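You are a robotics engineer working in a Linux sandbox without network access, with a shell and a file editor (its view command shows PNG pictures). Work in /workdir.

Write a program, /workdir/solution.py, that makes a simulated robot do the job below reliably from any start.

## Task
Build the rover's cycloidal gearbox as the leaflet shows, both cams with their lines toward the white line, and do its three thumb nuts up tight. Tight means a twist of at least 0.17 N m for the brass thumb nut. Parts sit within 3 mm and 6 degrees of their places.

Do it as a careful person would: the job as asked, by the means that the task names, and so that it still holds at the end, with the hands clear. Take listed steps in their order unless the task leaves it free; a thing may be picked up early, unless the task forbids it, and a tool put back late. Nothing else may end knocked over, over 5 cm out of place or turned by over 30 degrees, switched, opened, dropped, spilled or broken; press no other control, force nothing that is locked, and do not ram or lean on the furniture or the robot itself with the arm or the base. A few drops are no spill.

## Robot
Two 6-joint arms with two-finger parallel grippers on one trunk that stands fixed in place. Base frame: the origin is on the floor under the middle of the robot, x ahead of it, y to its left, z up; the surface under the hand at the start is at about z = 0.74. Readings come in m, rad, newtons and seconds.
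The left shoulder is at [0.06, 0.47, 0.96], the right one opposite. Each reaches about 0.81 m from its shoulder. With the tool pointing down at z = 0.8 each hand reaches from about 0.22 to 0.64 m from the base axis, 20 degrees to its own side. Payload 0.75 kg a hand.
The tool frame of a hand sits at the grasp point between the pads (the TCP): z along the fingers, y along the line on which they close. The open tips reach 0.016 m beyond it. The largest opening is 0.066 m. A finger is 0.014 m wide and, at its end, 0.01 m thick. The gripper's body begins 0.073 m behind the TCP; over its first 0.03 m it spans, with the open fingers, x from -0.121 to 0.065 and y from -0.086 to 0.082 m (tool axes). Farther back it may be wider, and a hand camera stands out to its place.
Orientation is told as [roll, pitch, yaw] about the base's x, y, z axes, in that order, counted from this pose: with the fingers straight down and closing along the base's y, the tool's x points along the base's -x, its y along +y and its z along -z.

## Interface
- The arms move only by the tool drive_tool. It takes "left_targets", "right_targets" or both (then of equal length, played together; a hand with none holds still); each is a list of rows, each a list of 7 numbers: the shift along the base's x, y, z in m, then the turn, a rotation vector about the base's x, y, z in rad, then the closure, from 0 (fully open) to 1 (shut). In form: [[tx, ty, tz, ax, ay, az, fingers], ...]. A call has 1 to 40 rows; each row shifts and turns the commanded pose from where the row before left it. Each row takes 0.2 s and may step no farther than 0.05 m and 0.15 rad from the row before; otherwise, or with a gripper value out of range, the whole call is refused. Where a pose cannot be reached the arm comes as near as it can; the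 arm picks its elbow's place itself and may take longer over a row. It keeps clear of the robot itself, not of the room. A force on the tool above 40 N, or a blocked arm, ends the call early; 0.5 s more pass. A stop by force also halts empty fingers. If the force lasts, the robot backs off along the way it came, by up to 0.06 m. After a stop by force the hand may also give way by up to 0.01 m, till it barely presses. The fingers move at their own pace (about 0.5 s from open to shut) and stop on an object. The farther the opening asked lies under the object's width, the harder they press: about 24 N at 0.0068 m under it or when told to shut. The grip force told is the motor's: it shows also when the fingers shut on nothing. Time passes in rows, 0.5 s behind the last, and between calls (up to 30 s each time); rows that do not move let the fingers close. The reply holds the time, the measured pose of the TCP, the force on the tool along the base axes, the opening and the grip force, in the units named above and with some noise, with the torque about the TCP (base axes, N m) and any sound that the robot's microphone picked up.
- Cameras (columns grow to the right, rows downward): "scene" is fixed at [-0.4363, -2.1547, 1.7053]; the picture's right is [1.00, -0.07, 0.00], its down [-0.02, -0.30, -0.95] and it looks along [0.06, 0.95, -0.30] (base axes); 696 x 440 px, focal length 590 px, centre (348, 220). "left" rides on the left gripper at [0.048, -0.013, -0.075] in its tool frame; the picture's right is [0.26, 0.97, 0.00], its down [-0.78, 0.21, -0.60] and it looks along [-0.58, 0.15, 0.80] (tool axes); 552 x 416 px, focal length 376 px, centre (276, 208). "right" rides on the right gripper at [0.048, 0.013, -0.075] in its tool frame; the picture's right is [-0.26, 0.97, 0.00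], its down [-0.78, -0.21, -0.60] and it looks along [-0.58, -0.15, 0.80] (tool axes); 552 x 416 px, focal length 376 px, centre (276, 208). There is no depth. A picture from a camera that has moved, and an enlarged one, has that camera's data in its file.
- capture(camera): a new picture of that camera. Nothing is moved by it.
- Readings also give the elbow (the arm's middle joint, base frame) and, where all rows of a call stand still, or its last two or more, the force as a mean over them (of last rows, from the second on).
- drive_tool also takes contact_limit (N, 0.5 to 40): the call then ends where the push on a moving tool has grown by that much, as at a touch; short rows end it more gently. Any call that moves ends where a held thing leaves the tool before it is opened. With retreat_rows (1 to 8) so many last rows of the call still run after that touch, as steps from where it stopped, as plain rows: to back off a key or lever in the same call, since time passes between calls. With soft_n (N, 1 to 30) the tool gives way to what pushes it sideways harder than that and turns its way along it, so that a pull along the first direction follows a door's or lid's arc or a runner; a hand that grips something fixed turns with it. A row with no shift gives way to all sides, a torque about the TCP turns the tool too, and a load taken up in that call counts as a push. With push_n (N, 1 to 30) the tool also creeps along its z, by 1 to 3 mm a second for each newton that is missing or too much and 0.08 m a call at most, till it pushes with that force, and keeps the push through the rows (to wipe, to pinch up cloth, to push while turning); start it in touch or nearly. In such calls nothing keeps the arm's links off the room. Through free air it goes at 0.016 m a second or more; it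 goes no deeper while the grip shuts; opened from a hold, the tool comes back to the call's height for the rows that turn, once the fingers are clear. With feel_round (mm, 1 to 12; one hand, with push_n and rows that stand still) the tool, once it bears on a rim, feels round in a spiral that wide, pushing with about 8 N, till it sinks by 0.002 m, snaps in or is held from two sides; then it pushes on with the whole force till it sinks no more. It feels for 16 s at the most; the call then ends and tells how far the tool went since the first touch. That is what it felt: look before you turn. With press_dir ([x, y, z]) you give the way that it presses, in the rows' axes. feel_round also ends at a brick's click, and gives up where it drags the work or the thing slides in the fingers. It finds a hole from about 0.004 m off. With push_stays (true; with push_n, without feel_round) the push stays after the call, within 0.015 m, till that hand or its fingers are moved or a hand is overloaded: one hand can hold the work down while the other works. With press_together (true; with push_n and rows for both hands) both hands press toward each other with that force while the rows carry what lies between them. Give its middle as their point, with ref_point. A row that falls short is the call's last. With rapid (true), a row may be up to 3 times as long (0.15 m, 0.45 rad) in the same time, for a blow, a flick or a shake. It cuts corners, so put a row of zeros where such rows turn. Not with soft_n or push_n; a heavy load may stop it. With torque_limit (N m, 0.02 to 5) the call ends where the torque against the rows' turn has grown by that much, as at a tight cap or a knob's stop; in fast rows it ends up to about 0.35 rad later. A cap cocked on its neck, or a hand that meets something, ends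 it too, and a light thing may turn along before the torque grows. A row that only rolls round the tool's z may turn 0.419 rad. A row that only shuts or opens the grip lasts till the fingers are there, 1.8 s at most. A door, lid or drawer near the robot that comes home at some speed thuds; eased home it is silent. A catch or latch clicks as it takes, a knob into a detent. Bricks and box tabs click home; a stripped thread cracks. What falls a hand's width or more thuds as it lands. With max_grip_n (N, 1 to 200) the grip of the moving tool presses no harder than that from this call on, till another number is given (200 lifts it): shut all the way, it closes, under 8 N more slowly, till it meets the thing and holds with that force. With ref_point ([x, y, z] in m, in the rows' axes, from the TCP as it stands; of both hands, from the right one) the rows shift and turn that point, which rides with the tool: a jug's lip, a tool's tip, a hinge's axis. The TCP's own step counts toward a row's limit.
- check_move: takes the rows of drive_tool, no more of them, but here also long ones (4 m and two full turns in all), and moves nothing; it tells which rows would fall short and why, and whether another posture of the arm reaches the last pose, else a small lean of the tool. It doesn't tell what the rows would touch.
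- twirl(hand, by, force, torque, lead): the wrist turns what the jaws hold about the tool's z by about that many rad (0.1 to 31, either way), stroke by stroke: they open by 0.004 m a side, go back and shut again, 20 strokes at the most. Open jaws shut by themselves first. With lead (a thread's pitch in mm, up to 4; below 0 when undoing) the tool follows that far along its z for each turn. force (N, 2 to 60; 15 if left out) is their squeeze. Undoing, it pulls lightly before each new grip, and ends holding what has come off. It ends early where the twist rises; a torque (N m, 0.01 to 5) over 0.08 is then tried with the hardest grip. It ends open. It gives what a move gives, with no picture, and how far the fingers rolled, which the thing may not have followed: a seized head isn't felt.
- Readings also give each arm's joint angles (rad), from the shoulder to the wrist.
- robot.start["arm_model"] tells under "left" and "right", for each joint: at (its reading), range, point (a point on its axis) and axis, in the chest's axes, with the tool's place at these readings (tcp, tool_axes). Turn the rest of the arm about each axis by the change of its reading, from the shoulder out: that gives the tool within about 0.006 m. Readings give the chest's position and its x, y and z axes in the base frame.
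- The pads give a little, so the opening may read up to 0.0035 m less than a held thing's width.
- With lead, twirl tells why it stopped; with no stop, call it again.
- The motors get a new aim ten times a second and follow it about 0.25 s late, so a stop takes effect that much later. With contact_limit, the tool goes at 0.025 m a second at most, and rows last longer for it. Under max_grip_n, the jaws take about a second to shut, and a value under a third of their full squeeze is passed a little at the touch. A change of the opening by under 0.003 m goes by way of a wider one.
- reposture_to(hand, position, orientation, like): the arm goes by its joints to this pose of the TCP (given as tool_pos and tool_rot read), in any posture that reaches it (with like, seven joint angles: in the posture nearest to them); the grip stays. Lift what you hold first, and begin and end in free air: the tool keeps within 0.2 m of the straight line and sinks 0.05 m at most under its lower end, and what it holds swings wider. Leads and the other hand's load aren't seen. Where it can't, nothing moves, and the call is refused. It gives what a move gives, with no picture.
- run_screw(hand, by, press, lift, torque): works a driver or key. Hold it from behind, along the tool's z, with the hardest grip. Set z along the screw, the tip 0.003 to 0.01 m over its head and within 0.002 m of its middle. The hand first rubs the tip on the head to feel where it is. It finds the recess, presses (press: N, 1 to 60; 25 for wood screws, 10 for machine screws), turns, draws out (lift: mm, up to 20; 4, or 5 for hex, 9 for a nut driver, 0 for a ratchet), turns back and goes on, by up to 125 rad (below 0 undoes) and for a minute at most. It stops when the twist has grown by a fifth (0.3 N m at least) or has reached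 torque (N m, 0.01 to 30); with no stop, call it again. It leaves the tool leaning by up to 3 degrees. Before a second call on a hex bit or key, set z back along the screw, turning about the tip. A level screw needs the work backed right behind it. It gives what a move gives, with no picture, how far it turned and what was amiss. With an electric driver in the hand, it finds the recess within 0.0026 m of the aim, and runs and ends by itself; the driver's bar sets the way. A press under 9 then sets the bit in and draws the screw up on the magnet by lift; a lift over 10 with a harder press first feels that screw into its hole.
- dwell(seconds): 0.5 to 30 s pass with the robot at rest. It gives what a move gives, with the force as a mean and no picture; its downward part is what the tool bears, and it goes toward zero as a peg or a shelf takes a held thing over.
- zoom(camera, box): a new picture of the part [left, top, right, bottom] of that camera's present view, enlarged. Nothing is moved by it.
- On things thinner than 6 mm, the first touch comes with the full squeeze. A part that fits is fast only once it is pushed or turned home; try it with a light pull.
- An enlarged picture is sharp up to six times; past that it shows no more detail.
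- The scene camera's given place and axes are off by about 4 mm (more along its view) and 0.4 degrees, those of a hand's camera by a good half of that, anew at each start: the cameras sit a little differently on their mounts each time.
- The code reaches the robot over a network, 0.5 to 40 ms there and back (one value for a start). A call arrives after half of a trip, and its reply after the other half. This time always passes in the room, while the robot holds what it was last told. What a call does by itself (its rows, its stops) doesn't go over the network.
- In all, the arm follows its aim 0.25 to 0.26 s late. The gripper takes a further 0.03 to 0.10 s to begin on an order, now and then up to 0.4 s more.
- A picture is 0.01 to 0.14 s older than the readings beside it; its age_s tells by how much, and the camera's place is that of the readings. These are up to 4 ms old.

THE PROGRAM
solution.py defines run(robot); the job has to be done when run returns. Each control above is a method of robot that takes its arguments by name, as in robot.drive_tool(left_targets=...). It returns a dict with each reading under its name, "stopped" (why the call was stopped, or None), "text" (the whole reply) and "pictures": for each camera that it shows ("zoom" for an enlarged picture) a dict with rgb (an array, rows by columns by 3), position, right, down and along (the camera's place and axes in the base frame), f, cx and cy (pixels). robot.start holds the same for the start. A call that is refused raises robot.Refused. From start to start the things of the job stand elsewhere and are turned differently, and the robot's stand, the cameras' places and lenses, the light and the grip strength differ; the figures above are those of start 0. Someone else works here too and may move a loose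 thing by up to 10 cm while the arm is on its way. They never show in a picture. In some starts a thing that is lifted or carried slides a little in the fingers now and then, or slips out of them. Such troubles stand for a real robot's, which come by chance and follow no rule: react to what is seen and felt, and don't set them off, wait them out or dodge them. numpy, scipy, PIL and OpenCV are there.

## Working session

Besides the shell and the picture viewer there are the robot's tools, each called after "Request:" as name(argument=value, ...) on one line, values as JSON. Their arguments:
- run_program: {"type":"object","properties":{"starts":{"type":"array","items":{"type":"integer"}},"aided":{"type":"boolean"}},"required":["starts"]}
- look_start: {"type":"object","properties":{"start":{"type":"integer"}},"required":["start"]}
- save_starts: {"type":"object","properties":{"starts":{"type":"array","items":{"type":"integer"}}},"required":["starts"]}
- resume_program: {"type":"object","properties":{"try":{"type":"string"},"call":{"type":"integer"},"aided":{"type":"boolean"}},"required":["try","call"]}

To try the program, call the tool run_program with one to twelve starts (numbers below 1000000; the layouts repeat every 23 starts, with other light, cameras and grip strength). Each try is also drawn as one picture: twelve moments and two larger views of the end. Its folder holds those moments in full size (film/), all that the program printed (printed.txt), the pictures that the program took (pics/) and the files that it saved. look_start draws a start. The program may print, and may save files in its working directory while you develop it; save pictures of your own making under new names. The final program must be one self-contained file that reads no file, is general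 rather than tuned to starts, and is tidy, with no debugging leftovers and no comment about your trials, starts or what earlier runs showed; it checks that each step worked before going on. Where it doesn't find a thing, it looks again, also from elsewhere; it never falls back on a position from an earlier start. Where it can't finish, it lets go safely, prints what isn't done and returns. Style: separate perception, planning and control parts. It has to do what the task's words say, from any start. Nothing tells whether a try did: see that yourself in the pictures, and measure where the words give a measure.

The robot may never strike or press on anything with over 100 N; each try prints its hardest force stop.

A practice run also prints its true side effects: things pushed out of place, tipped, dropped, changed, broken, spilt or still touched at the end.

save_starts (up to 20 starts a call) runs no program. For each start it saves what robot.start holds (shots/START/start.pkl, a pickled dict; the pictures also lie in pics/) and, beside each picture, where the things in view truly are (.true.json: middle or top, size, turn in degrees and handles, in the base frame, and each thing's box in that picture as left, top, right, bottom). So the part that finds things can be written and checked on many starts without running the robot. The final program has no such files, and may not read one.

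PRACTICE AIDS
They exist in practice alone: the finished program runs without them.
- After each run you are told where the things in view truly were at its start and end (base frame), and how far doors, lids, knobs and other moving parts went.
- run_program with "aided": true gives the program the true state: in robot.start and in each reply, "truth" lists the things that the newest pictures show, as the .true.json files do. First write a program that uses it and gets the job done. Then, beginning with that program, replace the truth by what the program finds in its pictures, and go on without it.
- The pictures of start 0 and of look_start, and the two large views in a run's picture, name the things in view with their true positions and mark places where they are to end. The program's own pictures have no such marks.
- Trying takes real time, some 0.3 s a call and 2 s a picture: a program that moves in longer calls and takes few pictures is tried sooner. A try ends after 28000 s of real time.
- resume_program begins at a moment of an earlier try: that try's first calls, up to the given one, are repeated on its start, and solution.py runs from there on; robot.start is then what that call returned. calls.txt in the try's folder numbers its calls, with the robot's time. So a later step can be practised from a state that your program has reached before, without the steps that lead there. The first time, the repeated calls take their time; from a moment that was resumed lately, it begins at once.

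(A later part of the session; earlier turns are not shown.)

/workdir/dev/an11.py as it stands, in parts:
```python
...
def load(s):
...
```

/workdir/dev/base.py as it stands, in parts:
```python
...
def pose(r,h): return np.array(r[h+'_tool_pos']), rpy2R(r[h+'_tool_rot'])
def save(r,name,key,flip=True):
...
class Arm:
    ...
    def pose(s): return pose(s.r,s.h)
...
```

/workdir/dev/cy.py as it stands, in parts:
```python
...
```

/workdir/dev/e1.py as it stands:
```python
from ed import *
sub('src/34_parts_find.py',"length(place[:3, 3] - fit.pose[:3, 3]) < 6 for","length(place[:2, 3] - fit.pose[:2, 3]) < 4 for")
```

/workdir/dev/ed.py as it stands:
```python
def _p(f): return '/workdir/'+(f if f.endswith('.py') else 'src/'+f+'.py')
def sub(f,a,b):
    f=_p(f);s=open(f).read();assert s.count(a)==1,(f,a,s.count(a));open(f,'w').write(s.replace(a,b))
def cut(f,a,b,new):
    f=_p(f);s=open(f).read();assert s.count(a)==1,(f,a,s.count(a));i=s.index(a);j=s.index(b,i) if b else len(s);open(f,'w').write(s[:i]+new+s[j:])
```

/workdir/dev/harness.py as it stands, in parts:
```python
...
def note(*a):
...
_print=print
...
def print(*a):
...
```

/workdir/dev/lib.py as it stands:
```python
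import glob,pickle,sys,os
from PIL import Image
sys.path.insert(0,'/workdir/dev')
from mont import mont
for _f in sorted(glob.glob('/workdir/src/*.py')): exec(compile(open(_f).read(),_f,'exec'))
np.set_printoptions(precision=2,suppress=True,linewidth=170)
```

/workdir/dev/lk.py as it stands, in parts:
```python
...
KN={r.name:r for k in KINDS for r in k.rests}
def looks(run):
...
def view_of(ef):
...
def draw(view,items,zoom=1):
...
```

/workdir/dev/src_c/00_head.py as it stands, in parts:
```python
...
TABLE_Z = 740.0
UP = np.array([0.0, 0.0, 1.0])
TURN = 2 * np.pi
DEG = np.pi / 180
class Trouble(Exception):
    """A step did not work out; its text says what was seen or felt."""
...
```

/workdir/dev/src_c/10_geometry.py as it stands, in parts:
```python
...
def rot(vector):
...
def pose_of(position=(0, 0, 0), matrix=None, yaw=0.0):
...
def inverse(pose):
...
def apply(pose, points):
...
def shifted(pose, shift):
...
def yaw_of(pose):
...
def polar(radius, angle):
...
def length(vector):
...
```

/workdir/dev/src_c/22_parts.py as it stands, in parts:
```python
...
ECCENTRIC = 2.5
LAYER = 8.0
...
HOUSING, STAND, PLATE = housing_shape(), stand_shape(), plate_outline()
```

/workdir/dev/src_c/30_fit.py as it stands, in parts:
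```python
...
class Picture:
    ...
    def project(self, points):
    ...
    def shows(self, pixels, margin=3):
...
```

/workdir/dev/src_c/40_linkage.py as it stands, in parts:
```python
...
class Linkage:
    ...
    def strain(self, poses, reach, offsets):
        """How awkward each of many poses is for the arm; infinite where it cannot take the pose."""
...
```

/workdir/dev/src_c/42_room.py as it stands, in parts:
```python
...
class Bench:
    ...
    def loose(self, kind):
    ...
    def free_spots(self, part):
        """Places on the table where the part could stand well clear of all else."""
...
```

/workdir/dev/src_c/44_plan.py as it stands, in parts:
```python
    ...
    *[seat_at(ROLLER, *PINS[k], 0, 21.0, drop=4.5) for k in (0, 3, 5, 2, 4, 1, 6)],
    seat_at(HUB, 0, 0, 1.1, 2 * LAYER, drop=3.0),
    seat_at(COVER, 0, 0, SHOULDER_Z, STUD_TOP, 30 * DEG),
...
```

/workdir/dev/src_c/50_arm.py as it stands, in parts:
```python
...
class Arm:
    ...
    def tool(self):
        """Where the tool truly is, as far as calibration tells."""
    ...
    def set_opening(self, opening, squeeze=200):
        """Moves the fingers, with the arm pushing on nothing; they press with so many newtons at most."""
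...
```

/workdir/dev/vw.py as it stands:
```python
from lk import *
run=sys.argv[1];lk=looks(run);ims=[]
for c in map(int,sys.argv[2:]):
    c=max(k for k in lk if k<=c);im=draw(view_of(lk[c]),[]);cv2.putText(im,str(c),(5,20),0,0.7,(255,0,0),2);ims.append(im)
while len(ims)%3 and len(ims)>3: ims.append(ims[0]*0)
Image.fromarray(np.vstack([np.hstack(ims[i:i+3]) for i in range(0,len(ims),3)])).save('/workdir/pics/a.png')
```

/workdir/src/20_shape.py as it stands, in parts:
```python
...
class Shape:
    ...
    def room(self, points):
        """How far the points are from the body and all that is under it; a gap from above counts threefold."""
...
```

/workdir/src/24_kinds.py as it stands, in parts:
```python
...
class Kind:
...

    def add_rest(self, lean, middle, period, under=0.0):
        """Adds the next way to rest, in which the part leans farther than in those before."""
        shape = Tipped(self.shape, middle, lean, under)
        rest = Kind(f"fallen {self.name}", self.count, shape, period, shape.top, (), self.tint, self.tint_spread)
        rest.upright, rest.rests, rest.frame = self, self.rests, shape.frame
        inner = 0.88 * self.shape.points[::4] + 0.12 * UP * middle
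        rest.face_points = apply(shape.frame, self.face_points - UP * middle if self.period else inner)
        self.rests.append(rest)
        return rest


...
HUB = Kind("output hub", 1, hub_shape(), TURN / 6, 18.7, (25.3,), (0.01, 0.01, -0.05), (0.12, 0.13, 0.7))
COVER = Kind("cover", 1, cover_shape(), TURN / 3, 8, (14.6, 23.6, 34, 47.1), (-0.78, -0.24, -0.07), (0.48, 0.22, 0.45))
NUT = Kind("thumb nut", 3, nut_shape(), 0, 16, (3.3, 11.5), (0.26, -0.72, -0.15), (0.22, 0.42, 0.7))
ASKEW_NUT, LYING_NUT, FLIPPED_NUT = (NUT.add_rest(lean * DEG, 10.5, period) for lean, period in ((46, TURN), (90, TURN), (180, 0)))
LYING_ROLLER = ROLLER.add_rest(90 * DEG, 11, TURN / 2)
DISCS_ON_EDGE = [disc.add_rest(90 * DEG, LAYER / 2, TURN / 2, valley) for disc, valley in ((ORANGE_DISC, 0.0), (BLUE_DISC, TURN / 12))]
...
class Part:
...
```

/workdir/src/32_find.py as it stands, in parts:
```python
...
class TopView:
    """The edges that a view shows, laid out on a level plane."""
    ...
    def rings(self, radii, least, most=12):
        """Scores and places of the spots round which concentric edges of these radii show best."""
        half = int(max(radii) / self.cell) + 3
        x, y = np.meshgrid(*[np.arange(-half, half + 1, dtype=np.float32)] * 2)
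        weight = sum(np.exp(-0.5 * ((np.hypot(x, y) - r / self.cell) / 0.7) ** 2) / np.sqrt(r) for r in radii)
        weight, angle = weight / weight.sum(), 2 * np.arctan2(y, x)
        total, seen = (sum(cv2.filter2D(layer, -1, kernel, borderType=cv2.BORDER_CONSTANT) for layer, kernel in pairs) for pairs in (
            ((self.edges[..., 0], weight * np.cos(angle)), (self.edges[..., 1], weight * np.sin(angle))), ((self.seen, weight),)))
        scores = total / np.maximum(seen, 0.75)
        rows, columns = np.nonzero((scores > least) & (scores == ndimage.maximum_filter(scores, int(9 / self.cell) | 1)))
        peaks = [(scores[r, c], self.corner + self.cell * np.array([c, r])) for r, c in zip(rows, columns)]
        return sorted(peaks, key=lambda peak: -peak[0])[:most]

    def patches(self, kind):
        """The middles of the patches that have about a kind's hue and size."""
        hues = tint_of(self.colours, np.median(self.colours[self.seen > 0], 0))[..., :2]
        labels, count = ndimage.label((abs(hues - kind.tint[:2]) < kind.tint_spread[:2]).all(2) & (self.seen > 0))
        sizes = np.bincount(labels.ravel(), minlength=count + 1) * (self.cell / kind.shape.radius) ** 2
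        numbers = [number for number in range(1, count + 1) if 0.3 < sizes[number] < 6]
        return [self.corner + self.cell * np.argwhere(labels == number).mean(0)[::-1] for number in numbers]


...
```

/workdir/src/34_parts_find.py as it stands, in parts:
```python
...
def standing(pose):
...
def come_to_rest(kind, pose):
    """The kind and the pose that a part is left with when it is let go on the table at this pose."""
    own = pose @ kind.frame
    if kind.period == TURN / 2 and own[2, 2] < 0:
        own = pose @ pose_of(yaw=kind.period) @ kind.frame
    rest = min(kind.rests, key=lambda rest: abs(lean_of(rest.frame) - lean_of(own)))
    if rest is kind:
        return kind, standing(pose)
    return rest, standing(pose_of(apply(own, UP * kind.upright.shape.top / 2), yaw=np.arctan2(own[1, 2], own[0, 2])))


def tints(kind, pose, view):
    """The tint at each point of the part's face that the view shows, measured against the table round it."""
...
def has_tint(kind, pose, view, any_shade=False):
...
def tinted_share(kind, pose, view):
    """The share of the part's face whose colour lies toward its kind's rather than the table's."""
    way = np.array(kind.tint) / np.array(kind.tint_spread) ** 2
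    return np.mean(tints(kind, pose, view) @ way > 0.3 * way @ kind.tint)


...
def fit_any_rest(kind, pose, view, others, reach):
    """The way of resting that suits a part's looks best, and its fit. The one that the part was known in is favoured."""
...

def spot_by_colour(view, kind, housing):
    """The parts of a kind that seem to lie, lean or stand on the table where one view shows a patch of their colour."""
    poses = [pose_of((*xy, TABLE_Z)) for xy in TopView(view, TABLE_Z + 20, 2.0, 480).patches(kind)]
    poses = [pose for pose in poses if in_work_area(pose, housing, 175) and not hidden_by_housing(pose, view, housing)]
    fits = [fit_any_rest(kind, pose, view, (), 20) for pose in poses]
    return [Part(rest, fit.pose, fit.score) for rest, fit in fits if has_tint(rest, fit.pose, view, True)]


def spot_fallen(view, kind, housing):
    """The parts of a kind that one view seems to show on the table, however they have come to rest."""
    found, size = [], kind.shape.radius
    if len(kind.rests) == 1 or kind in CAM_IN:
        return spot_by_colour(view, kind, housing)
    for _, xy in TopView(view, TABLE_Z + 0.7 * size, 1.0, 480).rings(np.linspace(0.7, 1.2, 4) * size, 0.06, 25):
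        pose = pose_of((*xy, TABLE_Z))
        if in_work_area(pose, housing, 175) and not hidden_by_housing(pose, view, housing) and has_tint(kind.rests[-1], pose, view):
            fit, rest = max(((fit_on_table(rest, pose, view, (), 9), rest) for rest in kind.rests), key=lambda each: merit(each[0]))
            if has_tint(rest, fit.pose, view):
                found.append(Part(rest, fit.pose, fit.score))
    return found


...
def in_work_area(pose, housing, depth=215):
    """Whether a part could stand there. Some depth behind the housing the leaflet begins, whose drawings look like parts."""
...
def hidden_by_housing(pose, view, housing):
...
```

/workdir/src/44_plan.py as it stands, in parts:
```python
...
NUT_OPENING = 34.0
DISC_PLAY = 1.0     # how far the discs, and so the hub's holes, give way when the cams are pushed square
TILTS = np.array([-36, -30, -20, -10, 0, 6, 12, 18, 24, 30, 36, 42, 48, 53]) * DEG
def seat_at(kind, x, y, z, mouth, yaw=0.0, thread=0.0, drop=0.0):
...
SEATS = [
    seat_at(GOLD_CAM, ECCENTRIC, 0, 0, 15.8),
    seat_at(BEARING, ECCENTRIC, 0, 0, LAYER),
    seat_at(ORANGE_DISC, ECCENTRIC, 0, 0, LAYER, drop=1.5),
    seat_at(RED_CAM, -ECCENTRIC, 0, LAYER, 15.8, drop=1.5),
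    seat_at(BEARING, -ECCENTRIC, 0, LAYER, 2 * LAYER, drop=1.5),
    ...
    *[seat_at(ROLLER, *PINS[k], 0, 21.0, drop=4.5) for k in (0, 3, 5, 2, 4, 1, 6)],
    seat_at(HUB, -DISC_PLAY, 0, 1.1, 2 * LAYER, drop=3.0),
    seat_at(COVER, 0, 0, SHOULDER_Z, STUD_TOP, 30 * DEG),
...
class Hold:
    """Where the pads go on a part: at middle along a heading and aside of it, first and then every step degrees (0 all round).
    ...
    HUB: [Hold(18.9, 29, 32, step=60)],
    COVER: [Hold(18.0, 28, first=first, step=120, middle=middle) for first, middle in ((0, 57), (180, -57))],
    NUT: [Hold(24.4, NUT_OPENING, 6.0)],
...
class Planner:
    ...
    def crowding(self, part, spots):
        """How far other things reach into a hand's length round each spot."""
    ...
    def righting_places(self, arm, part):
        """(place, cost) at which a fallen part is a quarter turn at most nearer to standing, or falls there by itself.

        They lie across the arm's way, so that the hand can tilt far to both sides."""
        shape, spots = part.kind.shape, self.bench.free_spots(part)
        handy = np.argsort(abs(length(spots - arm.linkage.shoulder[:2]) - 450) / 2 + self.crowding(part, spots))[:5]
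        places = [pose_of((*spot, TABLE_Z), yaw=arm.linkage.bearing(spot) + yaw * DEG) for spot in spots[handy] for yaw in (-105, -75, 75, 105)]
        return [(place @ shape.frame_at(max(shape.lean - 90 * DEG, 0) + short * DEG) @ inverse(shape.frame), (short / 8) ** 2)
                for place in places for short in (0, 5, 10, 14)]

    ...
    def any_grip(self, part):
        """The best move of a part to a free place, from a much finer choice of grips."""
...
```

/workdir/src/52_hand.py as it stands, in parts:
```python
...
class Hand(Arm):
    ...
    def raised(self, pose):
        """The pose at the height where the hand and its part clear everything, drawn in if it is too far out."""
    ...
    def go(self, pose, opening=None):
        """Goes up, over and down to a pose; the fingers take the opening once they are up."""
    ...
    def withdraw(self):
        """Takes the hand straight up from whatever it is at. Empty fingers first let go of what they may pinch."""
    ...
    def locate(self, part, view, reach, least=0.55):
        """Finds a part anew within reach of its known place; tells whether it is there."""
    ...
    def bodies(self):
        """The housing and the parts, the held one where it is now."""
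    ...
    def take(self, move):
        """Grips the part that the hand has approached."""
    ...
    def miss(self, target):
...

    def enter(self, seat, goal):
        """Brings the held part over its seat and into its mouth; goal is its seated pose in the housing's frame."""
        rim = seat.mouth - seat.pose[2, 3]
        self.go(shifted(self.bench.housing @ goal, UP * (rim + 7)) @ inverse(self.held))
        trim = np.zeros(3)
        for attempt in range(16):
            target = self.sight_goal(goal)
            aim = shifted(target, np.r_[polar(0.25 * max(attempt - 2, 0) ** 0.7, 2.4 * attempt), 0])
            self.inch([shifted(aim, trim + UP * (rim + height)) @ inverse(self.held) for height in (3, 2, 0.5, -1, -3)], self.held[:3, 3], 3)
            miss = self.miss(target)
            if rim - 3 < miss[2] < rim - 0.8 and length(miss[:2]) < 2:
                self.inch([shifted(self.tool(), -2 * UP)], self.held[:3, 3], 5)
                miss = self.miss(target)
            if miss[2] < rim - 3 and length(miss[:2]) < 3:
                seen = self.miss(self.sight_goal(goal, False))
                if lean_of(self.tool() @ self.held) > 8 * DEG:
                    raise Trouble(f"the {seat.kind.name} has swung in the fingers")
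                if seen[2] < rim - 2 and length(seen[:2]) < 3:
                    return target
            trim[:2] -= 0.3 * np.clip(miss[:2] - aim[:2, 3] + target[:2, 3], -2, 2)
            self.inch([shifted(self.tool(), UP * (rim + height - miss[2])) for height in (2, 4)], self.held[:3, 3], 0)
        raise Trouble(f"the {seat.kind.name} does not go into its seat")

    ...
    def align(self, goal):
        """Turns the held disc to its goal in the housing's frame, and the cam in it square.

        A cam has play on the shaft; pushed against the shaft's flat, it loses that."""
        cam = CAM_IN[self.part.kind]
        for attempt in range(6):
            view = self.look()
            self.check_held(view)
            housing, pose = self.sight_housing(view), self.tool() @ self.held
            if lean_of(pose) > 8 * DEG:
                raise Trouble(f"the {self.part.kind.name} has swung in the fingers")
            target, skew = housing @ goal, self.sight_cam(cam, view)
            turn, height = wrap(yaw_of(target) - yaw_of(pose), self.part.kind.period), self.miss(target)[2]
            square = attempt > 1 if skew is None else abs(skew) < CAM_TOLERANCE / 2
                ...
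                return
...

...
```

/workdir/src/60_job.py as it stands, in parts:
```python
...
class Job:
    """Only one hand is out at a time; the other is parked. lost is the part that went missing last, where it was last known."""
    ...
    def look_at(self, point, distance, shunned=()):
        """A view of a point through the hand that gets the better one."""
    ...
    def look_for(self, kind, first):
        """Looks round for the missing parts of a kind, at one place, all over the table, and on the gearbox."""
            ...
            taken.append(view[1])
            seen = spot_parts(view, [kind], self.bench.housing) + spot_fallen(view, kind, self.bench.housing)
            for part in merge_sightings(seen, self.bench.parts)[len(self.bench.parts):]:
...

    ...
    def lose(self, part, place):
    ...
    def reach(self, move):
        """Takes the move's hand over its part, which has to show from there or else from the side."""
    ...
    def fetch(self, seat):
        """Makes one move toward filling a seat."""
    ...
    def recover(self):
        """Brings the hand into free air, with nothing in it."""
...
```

```bash
cd /workdir && python dev/cy.py 050 | awk '/050/{printf "\n%s ",$1} /gold|red/{v="";for(i=2;i<=NF;i++) if($i!=".") v=v" "$i; n=split(v,a," "); printf " %s[.. %s %s %s]",$1,a[n-2],a[n-1],a[n]}'; echo; python dev/hb.py 050 | cut -c1-75 | grep -v INSPECT | head -75
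```

```text
 gold[.. 0 1 1] red[.. 4 2 2] gold[.. 0 0 0] red[.. 0 0 0] gold[.. -1 -1 -1] red[.. 1 1 1] gold[.. 0 1 1] red[.. 1 2 2] gold[.. 0 0 0] red[.. 1 1 2]
050_start93  gold[.. 0 1 1] red[.. 2 3 3]
050_start95  gold[.. -1 -1 -1] red[.. 0 -2 -3]
050_start96  gold[.. -2 -2 -2] red[.. -1 -1 -1]
050_start97  gold[.. 0 0 1] red[.. 1 1 1]
050_start99  gold[.. -3 -3 0] red[.. 0 0 0]
50_start100
   413  inch [-2.34  0.37 -4.46] red 3 blu -1
   415  sink [-1.53 -0.36 -0.68] red 2 blu -1
50_start101
   413  inch [-0.61  0.49 -6.73] blu 0
   415  sink [-0.69  1.14 -1.04] blu 0
50_start103
   399  inch [-2.13  0.81 -5.79] gol -1 red 1 blu -1
   401  sink [-1.49  0.65 -1.48] gol -1 red 1 blu -1
50_start117
   466  inch [-1.25 -0.56 -2.65] red 1 blu 0
   469  sink [-1.76 -1.19 -1.28] red 1 blu -3
050_start93
   469  inch [-1.44  1.61 -2.78] red 2 blu -3
   471  sink [-1.01  0.47  1.37] red 3 blu -3
050_start95
   521  inch [-0.16  0.26 -3.72] blu 0
   526 PRINT Trying again: the output hub sticks on its way down.] blu 1
   541  inch [ 0.81 -0.12  1.88] blu 0
   542  inch [0.34 0.4  0.51] blu 0
   547  inch [-0.67 -0.41 -3.01] blu 0
   553 PRINT Trying again: the output hub sticks on its way down.] blu 0
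   567  inch [-0.19 -0.19  0.27] blu 0
   573  inch [-1.42 -1.19 -3.38] blu -2
   575  sink [-2.19 -1.97 -1.07] blu -2
050_start96
   412  inch [-1.47  0.33 -6.33] red -1 blu -4
   413  sink [-1.48  0.34  0.26] red -1 blu -4
050_start97
   417  inch [-0.56 -0.22  1.2 ] blu -2
   418  inch [-0.53  0.24 -6.86] blu -2
   419  sink [-1.   -0.02  0.08] blu -2
050_start99
   466  inch [-1.31 -1.23 -4.01] blu -1
   469  sink [-1.46 -0.1   0.1 ] blu -1
```

```bash
cd /workdir/dev && python vw.py 050_start115 421 423 426
```

```text
(no output)
```

View /workdir/pics/a.png

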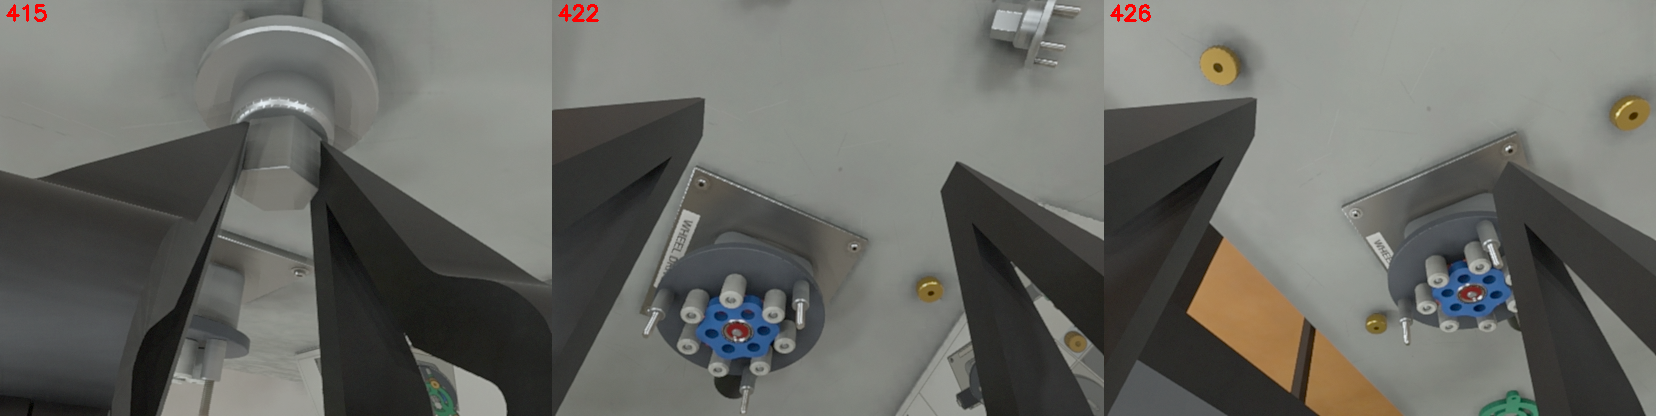

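```bash
cd /workdir && awk '$1>=517 && $1<=528' runs/050_start95/notes.txt | cut -c1-100; python - <<'E'
import pickle
L=pickle.load(open('/workdir/runs/050_start95/log.pkl','rb'))[0]
for l in L:
    if l[0]=='call' and 519<=l[1]<=527:
        tr={t['name']:t for t in l[4].get('truth') or []}
        print(l[1],l[2][:5],' '.join('%s %s %s'%(k[:4],[round(x*1000) for x in tr[k]['centre']],tr[k]['yaw']) for k in ('orange lobed disc','blue lobed disc','output hub') if k in tr))
E
python dev/cy.py 050_start95 x; python dev/cy.py 050_start96 x
```

```text
517  held 0.77 459 [ 0.29  0.25 -0.85] [-0.04 -0.07  0.12]
519  held 0.83 451 [ 0.24 -0.08 -0.02] [0.2  0.35 0.03]
519  housing [-0.15 -0.03  0.21] [-0.02  0.02  0.09]
521  inch [-0.16  0.26 -3.72] [-0.07  0.86  0.1 ]
522  held 0.82 447 [-0.06 -0.14 -0.09] [ 0.26 -0.05 -0.37]
522  housing [-0.09 -0.31  0.2 ] [-0.11 -0.03  0.09]
526 PRINT Trying again: the output hub sticks on its way down.
527  opening 0.00 18.30 20.90
519 captu oran [501, -103, 800] -31.0 blue [500, -98, 808] -90.0 outp [502, -101, 838] 28.0
520 repos oran [501, -103, 800] -31.0 blue [500, -98, 808] -90.0 outp [502, -101, 837] 28.0
521 drive oran [500, -103, 800] -31.0 blue [500, -98, 808] -90.0 outp [500, -98, 828] 29.0
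522 captu oran [500, -103, 800] -31.0 blue [500, -98, 808] -90.0 outp [500, -98, 828] 29.0
523 drive oran [501, -103, 800] -31.0 blue [501, -97, 808] -88.0 outp [502, -97, 827] 29.0
524 drive oran [501, -103, 800] -31.0 blue [501, -97, 808] -88.0 outp [502, -97, 827] 30.0
525 drive oran [501, -102, 800] -31.0 blue [501, -97, 808] -88.0 outp [503, -97, 827] 30.0
526 drive oran [501, -102, 800] -31.0 blue [501, -97, 808] -89.0 outp [504, -96, 827] 30.0
527 drive oran [501, -102, 800] -31.0 blue [501, -97, 808] -89.0 outp [504, -96, 828] 30.0
050_start95
   gold    1  -8  -1  -1  -1  -1   .   .   .   .   .   .   .   .   .
   red     .   .   .   0   3   0   0   0   0   0   0   0  -2  -3   .
   oran    .   .   0   0   0  -1  -1  -1  -1  -1  -1  -1  -1  -1  -1
   blue    .   .   .   .   .   0   0   0   0   0   0   0   0  -2  -2
   outp    .   .   .   .   .   .   .   .   .   .   .   .   .  -2  -2
050_start96
   gold   -1  -2  -2  -2  -2  -2  -2   .   .   .   .   .   .   .   .
   red     .   .   .   0   3  -1  -1  -1  -1  -1  -1  -1  -1  -1  -1
   oran    .   .   0   0   0   0   0   0   0  -2  -2  -2  -1  -2  -2
   blue    .   .   .   .   .   0   0   0   0  -4  -4  -4  -4  -4  -3
   outp    .   .   .   .   .   .   .   .   .   .   .   .   .  -2  -2
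```

```bash
cd /workdir && cat > /tmp/e.py <<'E'
import sys;sys.path.insert(0,'/workdir/dev')
from ed import *
sub('24_kinds','''    def add_rest(self, lean, middle, period, under=0.0):
        """Adds the next way to rest, in which the part leans farther than in those before."""
''','''    def add_rest(self, lean, middle, period, under=0.0, righted=0.0):
        """Adds the next way to rest, in which the part leans farther than in those before. One move brings it to the lean righted."""
''')
sub('24_kinds','rest.upright, rest.rests, rest.frame = self, self.rests, shape.frame','rest.upright, rest.rests, rest.frame, rest.righted = self, self.rests, shape.frame, righted')
sub('24_kinds','self.face_points - UP * middle if','self.face_points + UP * (middle - self.face) if')
cut('24_kinds','ASKEW_NUT, LYING_NUT','LYING_ROLLER =','''ASKEW_NUT, LYING_NUT = (NUT.add_rest(lean * DEG, 10.5, TURN) for lean in (46, 90))
FLIPPED_NUT = NUT.add_rest(180 * DEG, 10.5, 0, righted=90 * DEG)
LYING_HUB = HUB.add_rest(121 * DEG, 17, TURN, TURN / 12, righted=17 * DEG)
''')
sub('44_plan','''        """(place, cost) at which a fallen part is a quarter turn at most nearer to standing, or falls there by itself.''','''        """(place, cost) at which a fallen part is one rest nearer to standing, or falls there by itself.''')
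sub('44_plan','max(shape.lean - 90 * DEG, 0) + short * DEG','part.kind.righted + short * DEG')
sub('44_plan','''    COVER: [Hold(''','''    LYING_HUB: [Hold(51.0, 61, 14, 30, step=180)],
    COVER: [Hold(''')
sub('44_plan','seat_at(HUB, -DISC_PLAY, 0, 1.1','seat_at(HUB, 0, 0, 1.1')
cut('44_plan','DISC_PLAY = 1.0','TILTS =','')
sub('34_parts_find','''    return rest, standing(pose_of(apply(own, UP * kind.upright.shape.top / 2), yaw=''','''    height = 0 if rest is kind.upright else rest.shape.middle
    return rest, standing(pose_of(apply(own, UP * height), yaw=''')
sub('34_parts_find','''lies toward its kind's rather than the table's."""
    way = np.array(kind.tint) / np.array(kind.tint_spread) ** 2
    return np.mean(tints(kind, pose, view) @ way > 0.3 * way @ kind.tint)''','''lies toward its kind's rather than the table's, if those differ."""
    way = np.array(kind.tint) / np.array(kind.tint_spread) ** 2
    return np.mean(tints(kind, pose, view) @ way > 0.3 * way @ kind.tint) if way @ kind.tint > 1 else 1.0''')
cut('32_find','''        scores = total / np.maximum(seen, 0.75)''','''    def patches''','''        return self.peaks(total / np.maximum(seen, 0.75), least, 9)[:most]

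    def peaks(self, scores, least, apart):
        rows, columns = np.nonzero((scores > least) & (scores == ndimage.maximum_filter(scores, int(apart / self.cell) | 1)))
        peaks = [(scores[r, c], self.corner + self.cell * np.array([c, r])) for r, c in zip(rows, columns)]
        return sorted(peaks, key=lambda peak: -peak[0])

    def busy_spots(self, size):
        """The places round which edges lie thickest on the scale of a size, the thickest first."""
        density = cv2.GaussianBlur(length(self.edges), (0, 0), 0.5 * size / self.cell)
        return [xy for _, xy in self.peaks(density, 1.5 * np.median(density[self.seen > 0]), 2 * size)]

''')
cut('34_parts_find','def spot_by_colour','''    for _, xy in TopView(view, TABLE_Z + 0.7''','''def spot_large(view, kind, bodies):
    """The parts of a large kind that seem to lie, lean or stand on the table where one view shows their colour, or many edges."""
    top, housing = TopView(view, TABLE_Z + 20, 2.0, 480), bodies[0][1]
    poses = [pose_of((*xy, TABLE_Z)) for xy in (top.busy_spots(kind.shape.radius) if kind is HUB else top.patches(kind))
             if all(length(xy - place[:2, 3]) > shape.radius + 5 for shape, place in bodies)]
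    poses = [pose for pose in poses if in_work_area(pose, housing, 175) and not hidden_by_housing(pose, view, housing)]
    fits = [fit_any_rest(kind, pose, view, (), 20) for pose in poses[:3]]
    return [Part(rest, fit.pose, fit.score) for rest, fit in fits if has_tint(rest, fit.pose, view, True)]


def spot_fallen(view, kind, bodies):
    """The parts of a kind that one view seems to show on the table, however they have come to rest."""
    found, size, housing = [], kind.shape.radius, bodies[0][1]
    if size > 20:
        return spot_large(view, kind, bodies)
    if len(kind.rests) == 1:
        return found
''')
sub('60_job','spot_fallen(view, kind, self.bench.housing)','spot_fallen(view, kind, self.bench.bodies())')
cut('52_hand','    def enter(self','        trim = np.zeros(3)','''    def enter(self, seat, goal):
        """Brings the held part over its seat and into its mouth; goal is its seated pose in the housing's frame.

        The hub's pins pass two discs whose holes are set off from each other, so they are led into each in turn."""
        rim = seat.mouth - seat.pose[2, 3]
        self.go(shifted(self.bench.housing @ goal, UP * (rim + 7)) @ inverse(self.held))
        if seat.kind is not HUB:
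            return self.feed_in(goal, rim)
        target = self.feed_in(shifted(goal, (-0.6 * ECCENTRIC, 0, 0)), rim)
        return target if self.miss(target)[2] < rim - LAYER - 3 else self.feed_in(goal, rim - LAYER)

    def feed_in(self, goal, rim):
        """Feels the held part past a rim that lies so high over its goal. Tells where the goal is seen."""
''')
sub('52_hand','''f"the {seat.kind.name} has swung in the fingers")
                if seen''','''f"the {self.part.kind.name} has swung in the fingers")
                if seen''')
sub('52_hand','f"the {seat.kind.name} does not go into its seat"','f"the {self.part.kind.name} does not go into its seat"')
E
python /tmp/e.py && cat > dev/t51.py <<'E'
from lk import *
import time
lk=looks('050_start115');ims=[]
for c in sorted(lk):
    if 420<c<480:
        e=lk[c][0];v=view_of(lk[c]);H=e[9];t=time.time();B=[(HOUSING,H)]+[(KN[n].shape,p) for n,p,s in e[10]]
        P=TopView(v,TABLE_Z+20,2.0,480).busy_spots(25.7)
        f=spot_fallen(v,HUB,B)
        u=v[0].project(apply(inverse(v[1]),[534,233,760.]))
        print(c,'vis' if v[0].shows(u[None])[0] else '   ',len(P),[(i,int(length(p-(534,233)))) for i,p in enumerate(P) if length(p-(534,233))<40],[(p.kind.name[:8],p.pose[:2,3].round().tolist(),round(float(p.score),2),round(yaw_of(p.pose)/DEG)) for p in f],'%.1fs'%(time.time()-t))
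        for p in f:
            if p.score>0.55: ims.append(draw(v,[(p.kind.shape,p.pose)]))
if ims: Image.fromarray(np.hstack(ims[:3])).save('/workdir/pics/a.png')
E
cd dev && python t51.py
```

```text
422 vis 9 [(2, 6)] [('fallen12', [538.0, 239.0], 0.81, -161), ('fallen12', [487.0, 49.0], 0.43, 94), ('output h', [504.0, 30.0], 0.41, 7)] 7.2s
424 vis 4 [(0, 17)] [('output h', [523.0, 222.0], 0.54, 19), ('output h', [358.0, 161.0], 0.27, 38)] 4.5s
426     6 [] [('output h', [263.0, -107.0], 0.31, 51), ('fallen12', [507.0, 49.0], 0.48, 89)] 3.8s
429 vis 7 [(0, 6)] [('fallen12', [538.0, 239.0], 0.82, -160)] 2.7s
431 vis 7 [(0, 6)] [('fallen12', [538.0, 240.0], 0.77, -159), ('output h', [598.0, 33.0], 0.3, 9), ('output h', [509.0, 35.0], 0.42, 26)] 5.3s
433     6 [] [('output h', [258.0, 246.0], 0.21, 37)] 3.2s
436 vis 7 [(0, 5)] [('fallen12', [539.0, 239.0], 0.7, -159)] 1.8s
438     8 [(4, 36)] [('output h', [544.0, 212.0], 0.38, 9)] 1.9s
440     5 [] [('output h', [258.0, 350.0], 0.17, 30), ('output h', [258.0, 434.0], 0.18, 31)] 8.7s
443     8 [] [('output h', [248.0, -57.0], 0.3, 38), ('output h', [269.0, 211.0], 0.25, 42)] 5.2s
446     6 [] [('output h', [345.0, -136.0], 0.45, -6), ('output h', [395.0, -115.0], 0.44, 42)] 5.1s
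450 vis 5 [(0, 12)] [('fallen12', [539.0, 239.0], 0.72, -159), ('output h', [369.0, 201.0], 0.26, 43), ('output h', [411.0, 525.0], 0.08, 32)] 6.3s
453     7 [] [('fallen12', [421.0, -352.0], 0.3, -61)] 1.2s
456 vis 6 [(1, 11)] [('output h', [533.0, 240.0], 0.51, 44), ('output h', [742.0, 348.0], 0.33, 41)] 5.5s
460     6 [] [('output h', [229.0, -89.0], 0.33, 14), ('output h', [441.0, -139.0], 0.39, 5)] 8.4s
463     5 [] [('output h', [244.0, 412.0], 0.11, 27), ('output h', [503.0, 244.0], 0.23, 28)] 4.5s
466     4 [] [('output h', [486.0, -156.0], 0.45, 41), ('fallen12', [342.0, -131.0], 0.44, 32)] 4.1s
468     9 [] [('output h', [523.0, -128.0], 0.54, 3), ('output h', [357.0, -149.0], 0.4, 32), ('output h', [427.0, -123.0], 0.63, 6)] 3.8s
471     7 [] [('output h', [230.0, -243.0], 0.37, 8)] 6.4s
473     4 [] [('output h', [515.0, -134.0], 0.42, 6), ('output h', [262.0, -317.0], 0.17, 0)] 2.9s
475     4 [] [] 2.3s
477     8 [] [('output h', [388.0, -655.0], 0.25, 2), ('output h', [458.0, -654.0], 0.22, 6)] 3.9s
```

```bash
cd /workdir && ls -la solution.py pics/a.png && sed -n '/^def spot_large/,/^def fit_perched/p' src/34_parts_find.py && sed -n '/def enter/,/def sink/p' src/52_hand.py && ls runs | tail -3
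```

```text
-rw-r--r-- 1 agent agent 771081 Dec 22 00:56 pics/a.png
-rw-r--r-- 1 agent agent 133093 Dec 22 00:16 solution.py
def spot_large(view, kind, bodies):
    """The parts of a large kind that seem to lie, lean or stand on the table where one view shows their colour, or many edges."""
    top, housing = TopView(view, TABLE_Z + 20, 2.0, 480), bodies[0][1]
    poses = [pose_of((*xy, TABLE_Z)) for xy in (top.busy_spots(kind.shape.radius) if kind is HUB else top.patches(kind))
             if all(length(xy - place[:2, 3]) > shape.radius + 5 for shape, place in bodies)]
    poses = [pose for pose in poses if in_work_area(pose, housing, 175) and not hidden_by_housing(pose, view, housing)]
    fits = [fit_any_rest(kind, pose, view, (), 20) for pose in poses[:3]]
    return [Part(rest, fit.pose, fit.score) for rest, fit in fits if has_tint(rest, fit.pose, view, True)]


def spot_fallen(view, kind, bodies):
    """The parts of a kind that one view seems to show on the table, however they have come to rest."""
    found, size, housing = [], kind.shape.radius, bodies[0][1]
    if size > 20:
        return spot_large(view, kind, bodies)
    if len(kind.rests) == 1:
        return found
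    for _, xy in TopView(view, TABLE_Z + 0.7 * size, 1.0, 480).rings(np.linspace(0.7, 1.2, 4) * size, 0.06, 25):
        pose = pose_of((*xy, TABLE_Z))
        if in_work_area(pose, housing, 175) and not hidden_by_housing(pose, view, housing) and has_tint(kind.rests[-1], pose, view):
            fit, rest = max(((fit_on_table(rest, pose, view, (), 9), rest) for rest in kind.rests), key=lambda each: merit(each[0]))
            if has_tint(rest, fit.pose, view):
                found.append(Part(rest, fit.pose, fit.score))
    return found


def fit_perched(kind, pose, views, others):
    def enter(self, seat, goal):
        """Brings the held part over its seat and into its mouth; goal is its seated pose in the housing's frame.

        The hub's pins pass two discs whose holes are set off from each other, so they are led into each in turn."""
        rim = seat.mouth - seat.pose[2, 3]
        self.go(shifted(self.bench.housing @ goal, UP * (rim + 7)) @ inverse(self.held))
        if seat.kind is not HUB:
            return self.feed_in(goal, rim)
        target = self.feed_in(shifted(goal, (-0.6 * ECCENTRIC, 0, 0)), rim)
        return target if self.miss(target)[2] < rim - LAYER - 3 else self.feed_in(goal, rim - LAYER)

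    def feed_in(self, goal, rim):
        """Feels the held part past a rim that lies so high over its goal. Tells where the goal is seen."""
        trim = np.zeros(3)
        for attempt in range(16):
            target = self.sight_goal(goal)
            aim = shifted(target, np.r_[polar(0.25 * max(attempt - 2, 0) ** 0.7, 2.4 * attempt), 0])
            self.inch([shifted(aim, trim + UP * (rim + height)) @ inverse(self.held) for height in (3, 2, 0.5, -1, -3)], self.held[:3, 3], 3)
            miss = self.miss(target)
            if rim - 3 < miss[2] < rim - 0.8 and length(miss[:2]) < 2:
                self.inch([shifted(self.tool(), -2 * UP)], self.held[:3, 3], 5)
                miss = self.miss(target)
            if miss[2] < rim - 3 and length(miss[:2]) < 3:
                seen = self.miss(self.sight_goal(goal, False))
                if lean_of(self.tool() @ self.held) > 8 * DEG:
                    raise Trouble(f"the {self.part.kind.name} has swung in the fingers")
                if seen[2] < rim - 2 and length(seen[:2]) < 3:
                    return target
            trim[:2] -= 0.3 * np.clip(miss[:2] - aim[:2, 3] + target[:2, 3], -2, 2)
            self.inch([shifted(self.tool(), UP * (rim + height - miss[2])) for height in (2, 4)], self.held[:3, 3], 0)
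        raise Trouble(f"the {self.part.kind.name} does not go into its seat")

    def sink(self, target, leeway):
050_start96
050_start97
050_start99
```

View /workdir/pics/a.png

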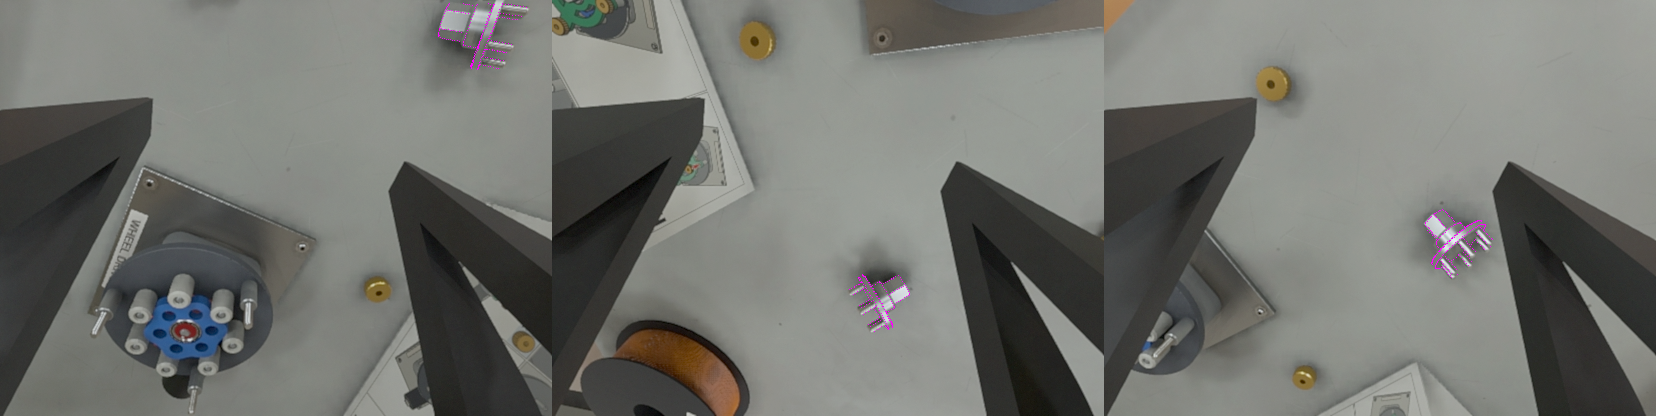

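```bash
cd /workdir && cat > /tmp/e.py <<'E'
import sys;sys.path.insert(0,'/workdir/dev')
from ed import *
sub('34_parts_find','for rest, fit in fits if has_tint(rest, fit.pose, view, True)]','for rest, fit in fits if fit.score > 0.66 and has_tint(rest, fit.pose, view, True)]')
E
python /tmp/e.py && cat > dev/x16.py <<'E'
RNG=[]
def tip_hub(job):
    P=job.planner;part=job.bench.loose(HUB)[0];rng=RNG[0]
    move=P.any_grip(part);hand=job.reach(move);hand.take(move)
    spots=job.bench.free_spots(part);spots=spots[length(spots-hand.linkage.shoulder[:2])<520];spots=spots[np.argsort(P.crowding(part,spots))[:6]]
    for _ in range(400):
        s=spots[rng.integers(len(spots))];T=pose_of((*s,TABLE_Z+22),yaw=rng.uniform(0,TURN))@pose_of(matrix=rot(np.r_[polar(rng.uniform(58,75)*DEG,rng.uniform(0,TURN)),0]))@pose_of(yaw=rng.uniform(0,TURN))@inverse(hand.held)
        if np.isfinite(hand.strain(T)) and np.isfinite(hand.strain(hand.raised(T))) and job.bench.room(T[None],50,part)[0]>1: break
    else: raise Trouble('no tip pose')
    hand.go(T);hand.set_opening(50);job.lose(part,hand.tool());hand.part=None;hand.withdraw();note('TIPPED')
def fill(job,seat):
    if not RNG: RNG.append(np.random.default_rng(int(job.bench.housing[0,3]*77)))
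    try: tip_hub(job)
    except Trouble as t: print('tip failed',t);job.recover();return
    seat=next(s for s in SEATS if s.kind is HUB);seq=[]
    for _ in range(8):
        try:
            lost,job.lost=job.lost,None
            if lost: job.look_for(HUB,lost.pose[:2,3])
            p=job.bench.loose(HUB)
            if p and p[0].kind is HUB and not lost:
                if not job.hand.locate(p[0],job.look_at(p[0].pose[:3,3],200),14): job.lose(p[0],p[0].pose);seq.append('?');continue
            seq.append(p[0].kind.name[:1] if p else '-')
            if not p or p[0].kind is HUB: break
            job.fetch(seat)
        except Trouble as t: seq.append(str(t)[:50]);job.planner.failures.append(job.hand.tool());job.recover()
    _print('seq',seq)
Job.fill=fill
E
python dev/mk.py 0 3 dev/x16.py && echo ok
```

```text
ok
```

Request:
run_program(starts=[116,118,121,125], aided=true)

```text
start 116: the program ran to its end; ended at 514 s after 180 calls; force stops 0; side effects: none; picture: runs/051_start116/film.png
truly, at the start (base frame, m): gold cam middle [0.549, -0.134, 0.744], turned 163.0 degrees; ball bearing middle [0.322, 0.073, 0.744], turned -142.0 degrees; orange lobed disc middle [0.32, 0.289, 0.744], turned -61.0 degrees; red cam middle [0.401, 0.188, 0.744], turned 38.0 degrees; ball bearing middle [0.368, -0.289, 0.744], turned 153.0 degrees; blue lobed disc middle [0.489, -0.212, 0.744], turned 93.0 degrees; white roller middle [0.451, 0.128, 0.751], turned -108.0 degrees; white roller middle [0.559, 0.127, 0.751], turned 87.0 degrees; white roller middle [0.644, 0.238, 0.751], turned -99.0 degrees; white roller middle [0.475, 0.312, 0.751], turned 172.0 degrees; white roller middle [0.373, 0.015, 0.751], turned -149.0 degrees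; white roller middle [0.525, 0.119, 0.751], turned 98.0 degrees; white roller middle [0.44, 0.212, 0.751], turned -47.0 degrees; output hub middle [0.515, 0.239, 0.763], turned -120.0 degrees; green gearbox cover middle [0.551, -0.373, 0.744], turned -162.0 degrees; brass thumb nut middle [0.367, -0.047, 0.748], turned -79.0 degrees
truly, at the end (base frame, m): blue lobed disc middle [0.489, -0.212, 0.744], turned 93.0 degrees; white roller middle [0.475, 0.312, 0.751], turned 172.0 degrees; output hub middle [0.458, 0.216, 0.76], turned 16.0 degrees; green gearbox cover middle [0.551, -0.373, 0.744], turned -162.0 degrees; brass thumb nut middle [0.613, 0.043, 0.748], turned -166.0 degrees; gearbox leaflet middle [0.804, 0.028, 0.873], turned -100.0 degrees
112 18 parts [500.65  -4.27]
seq ['-']
180 Traceback TATE',n+1)
    ~~~~~~~~^^^^^^
  File "solution.py", line 2538, in fill
    try: tip_hub(job)
         ~~~~~~~^^^^^
  File "solution.py", line 2528, in tip_hub
    P=job.planner;part=job.bench.loose(HUB)[0];rng=RNG[0]
                       ~~~~~~~~~~~~~~~~~~~~^^^
IndexError: list index out of range

start 118: the program ran to its end; ended at 729 s after 257 calls; force stops 0; side effects: none; picture: runs/051_start118/film.png
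truly, at the start (base frame, m): gold cam middle [0.406, 0.128, 0.744], turned 10.0 degrees; ball bearing middle [0.575, 0.053, 0.744], turned -144.0 degrees; orange lobed disc middle [0.641, 0.266, 0.744], turned 17.0 degrees; red cam middle [0.492, -0.302, 0.744], turned -90.0 degrees; ball bearing middle [0.349, -0.394, 0.744], turned 139.0 degrees; blue lobed disc middle [0.328, -0.157, 0.744], turned -130.0 degrees; white roller middle [0.669, 0.096, 0.751], turned 40.0 degrees; white roller middle [0.393, 0.172, 0.751], turned 180.0 degrees; white roller middle [0.435, 0.023, 0.751], turned -65.0 degrees; white roller middle [0.446, 0.087, 0.751], turned -63.0 degrees; white roller middle [0.531, 0.167, 0.751], turned 27.0 degrees; white roller middle [0.468, 0.225, 0.751], turned 84.0 degrees; output hub middle [0.342, -0.029, 0.763], turned 32.0 degrees; green gearbox cover middle [0.546, -0.418, 0.744], turned -64.0 degrees; brass thumb nut middle [0.5, -0.211, 0.748], turned -102.0 degrees; brass thumb nut middle [0.654, -0.123, 0.748], turned -111.0 degrees
truly, at the end (base frame, m): ball bearing middle [0.575, 0.053, 0.744], turned -144.0 degrees; orange lobed disc middle [0.641, 0.266, 0.744], turned 17.0 degrees; ball bearing middle [0.37, -0.349, 0.744], turned 150.0 degrees; blue lobed disc middle [0.328, -0.157, 0.744], turned -130.0 degrees; white roller middle [0.669, 0.096, 0.751], turned 40.0 degrees; white roller middle [0.596, -0.038, 0.751], turned 68.0 degrees; white roller middle [0.446, 0.087, 0.751], turned -63.0 degrees; white roller middle [0.468, 0.225, 0.751], turned 84.0 degrees; output hub middle [0.37, -0.267, 0.761], turned -14.0 degrees; green gearbox cover middle [0.546, -0.418, 0.744], turned -64.0 degrees; brass thumb nut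 middle [0.5, -0.211, 0.748], turned -102.0 degrees; brass thumb nut middle [0.654, -0.123, 0.748], turned -111.0 degrees; brass thumb nut middle [0.348, -0.245, 0.748], turned -103.0 degrees
108 18 parts [ 498.54 -106.08]
seq ['f', 'o']
seq ['f', '?', 'o']
seq ['-']
257 end 728.6 cpu 260 MB 282

start 121: the program ran to its end; ended at 599 s after 226 calls; force stops 0; side effects: none; picture: runs/051_start121/film.png
truly, at the start (base frame, m): gold cam middle [0.487, 0.133, 0.744], turned 136.0 degrees; ball bearing middle [0.382, 0.226, 0.744], turned 31.0 degrees; orange lobed disc middle [0.237, -0.019, 0.744], turned 8.0 degrees; red cam middle [0.235, -0.152, 0.744], turned -43.0 degrees; ball bearing middle [0.351, 0.173, 0.744], turned -103.0 degrees; blue lobed disc middle [0.479, -0.147, 0.744], turned -53.0 degrees; white roller middle [0.513, 0.293, 0.751], turned 148.0 degrees; output hub middle [0.533, 0.044, 0.763], turned -148.0 degrees; green gearbox cover middle [0.396, -0.323, 0.744], turned -25.0 degrees; brass thumb nut middle [0.278, 0.052, 0.748], turned -142.0 degrees; brass thumb nut middle [0.285, -0.091, 0.748], turned -63.0 degrees; gearbox leaflet middle [0.696, -0.005, 0.873], turned -94.0 degrees
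truly, at the end (base frame, m): ball bearing middle [0.382, 0.226, 0.744], turned 31.0 degrees; orange lobed disc middle [0.237, -0.019, 0.744], turned 8.0 degrees; red cam middle [0.235, -0.152, 0.744], turned -43.0 degrees; ball bearing middle [0.351, 0.173, 0.744], turned -103.0 degrees; blue lobed disc middle [0.479, -0.147, 0.744], turned -53.0 degrees; white roller middle [0.268, 0.318, 0.751], turned -163.0 degrees; white roller middle [0.397, 0.274, 0.751], turned 4.0 degrees; white roller middle [0.429, 0.163, 0.751], turned 78.0 degrees; white roller middle [0.513, 0.293, 0.751], turned 148.0 degrees; white roller middle [0.543, 0.189, 0.751], turned -11.0 degrees; output hub middle [0.321, 0.154, 0.76], turned -176.0 degrees; green gearbox cover middle [0.396, -0.323, 0.744], turned -25.0 degrees; brass thumb nut middle [0.278, 0.052, 0.748], turned -142.0 degrees; brass thumb nut middle [0.332, 0.291, 0.748], turned -104.0 degrees; brass thumb nut middle [0.285, -0.091, 0.748], turned -63.0 degrees; gearbox leaflet middle [0.696, -0.005, 0.873], turned -94.0 degrees
101 18 parts [400.35   1.27]
seq ['f', 'f', 'o']
seq ['-']
226 Traceback TATE',n+1)
    ~~~~~~~~^^^^^^
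  File "solution.py", line 2538, in fill
    try: tip_hub(job)
         ~~~~~~~^^^^^
  File "solution.py", line 2528, in tip_hub
    P=job.planner;part=job.bench.loose(HUB)[0];rng=RNG[0]
                       ~~~~~~~~~~~~~~~~~~~~^^^
IndexError: list index out of range

start 125: the program ran to its end; ended at 634 s after 248 calls; force stops 0; side effects: none; picture: runs/051_start125/film.png
truly, at the start (base frame, m): gold cam middle [0.509, 0.299, 0.744], turned 17.0 degrees; ball bearing middle [0.657, 0.125, 0.744], turned -75.0 degrees; orange lobed disc middle [0.481, 0.191, 0.744], turned 85.0 degrees; red cam middle [0.561, -0.203, 0.744], turned 47.0 degrees; ball bearing middle [0.367, -0.128, 0.744], turned 96.0 degrees; blue lobed disc middle [0.466, -0.206, 0.744], turned 22.0 degrees; white roller middle [0.514, 0.391, 0.751], turned -92.0 degrees; white roller middle [0.469, 0.259, 0.751], turned 55.0 degrees; white roller middle [0.412, 0.082, 0.751], turned 39.0 degrees; white roller middle [0.564, 0.113, 0.751], turned 123.0 degrees; white roller middle [0.589, 0.252, 0.751], turned 141.0 degrees; white roller middle [0.355, 0.075, 0.751], turned 112.0 degrees; white roller middle [0.418, 0.25, 0.751], turned 106.0 degrees; output hub middle [0.664, -0.073, 0.763], turned 172.0 degrees; green gearbox cover middle [0.654, -0.352, 0.744], turned -148.0 degrees; brass thumb nut middle [0.354, -0.279, 0.748], turned -102.0 degrees
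truly, at the end (base frame, m): orange lobed disc middle [0.481, 0.191, 0.744], turned 85.0 degrees; blue lobed disc middle [0.466, -0.205, 0.744], turned 21.0 degrees; white roller middle [0.589, 0.252, 0.751], turned 141.0 degrees; output hub middle [0.511, -0.33, 0.763], turned 33.0 degrees; green gearbox cover middle [0.654, -0.352, 0.744], turned -148.0 degrees; brass thumb nut middle [0.354, -0.279, 0.748], turned -102.0 degrees; brass thumb nut middle [0.385, -0.048, 0.748], turned 31.0 degrees; brass thumb nut middle [0.668, -0.141, 0.748], turned 21.0 degrees
102 18 parts [497.55   4.25]
seq ['f', '?', 'o']
seq ['f', 'f', '?', 'o']
seq ['f', '?', 'o']
248 end 634.2 cpu 198 MB 293
```

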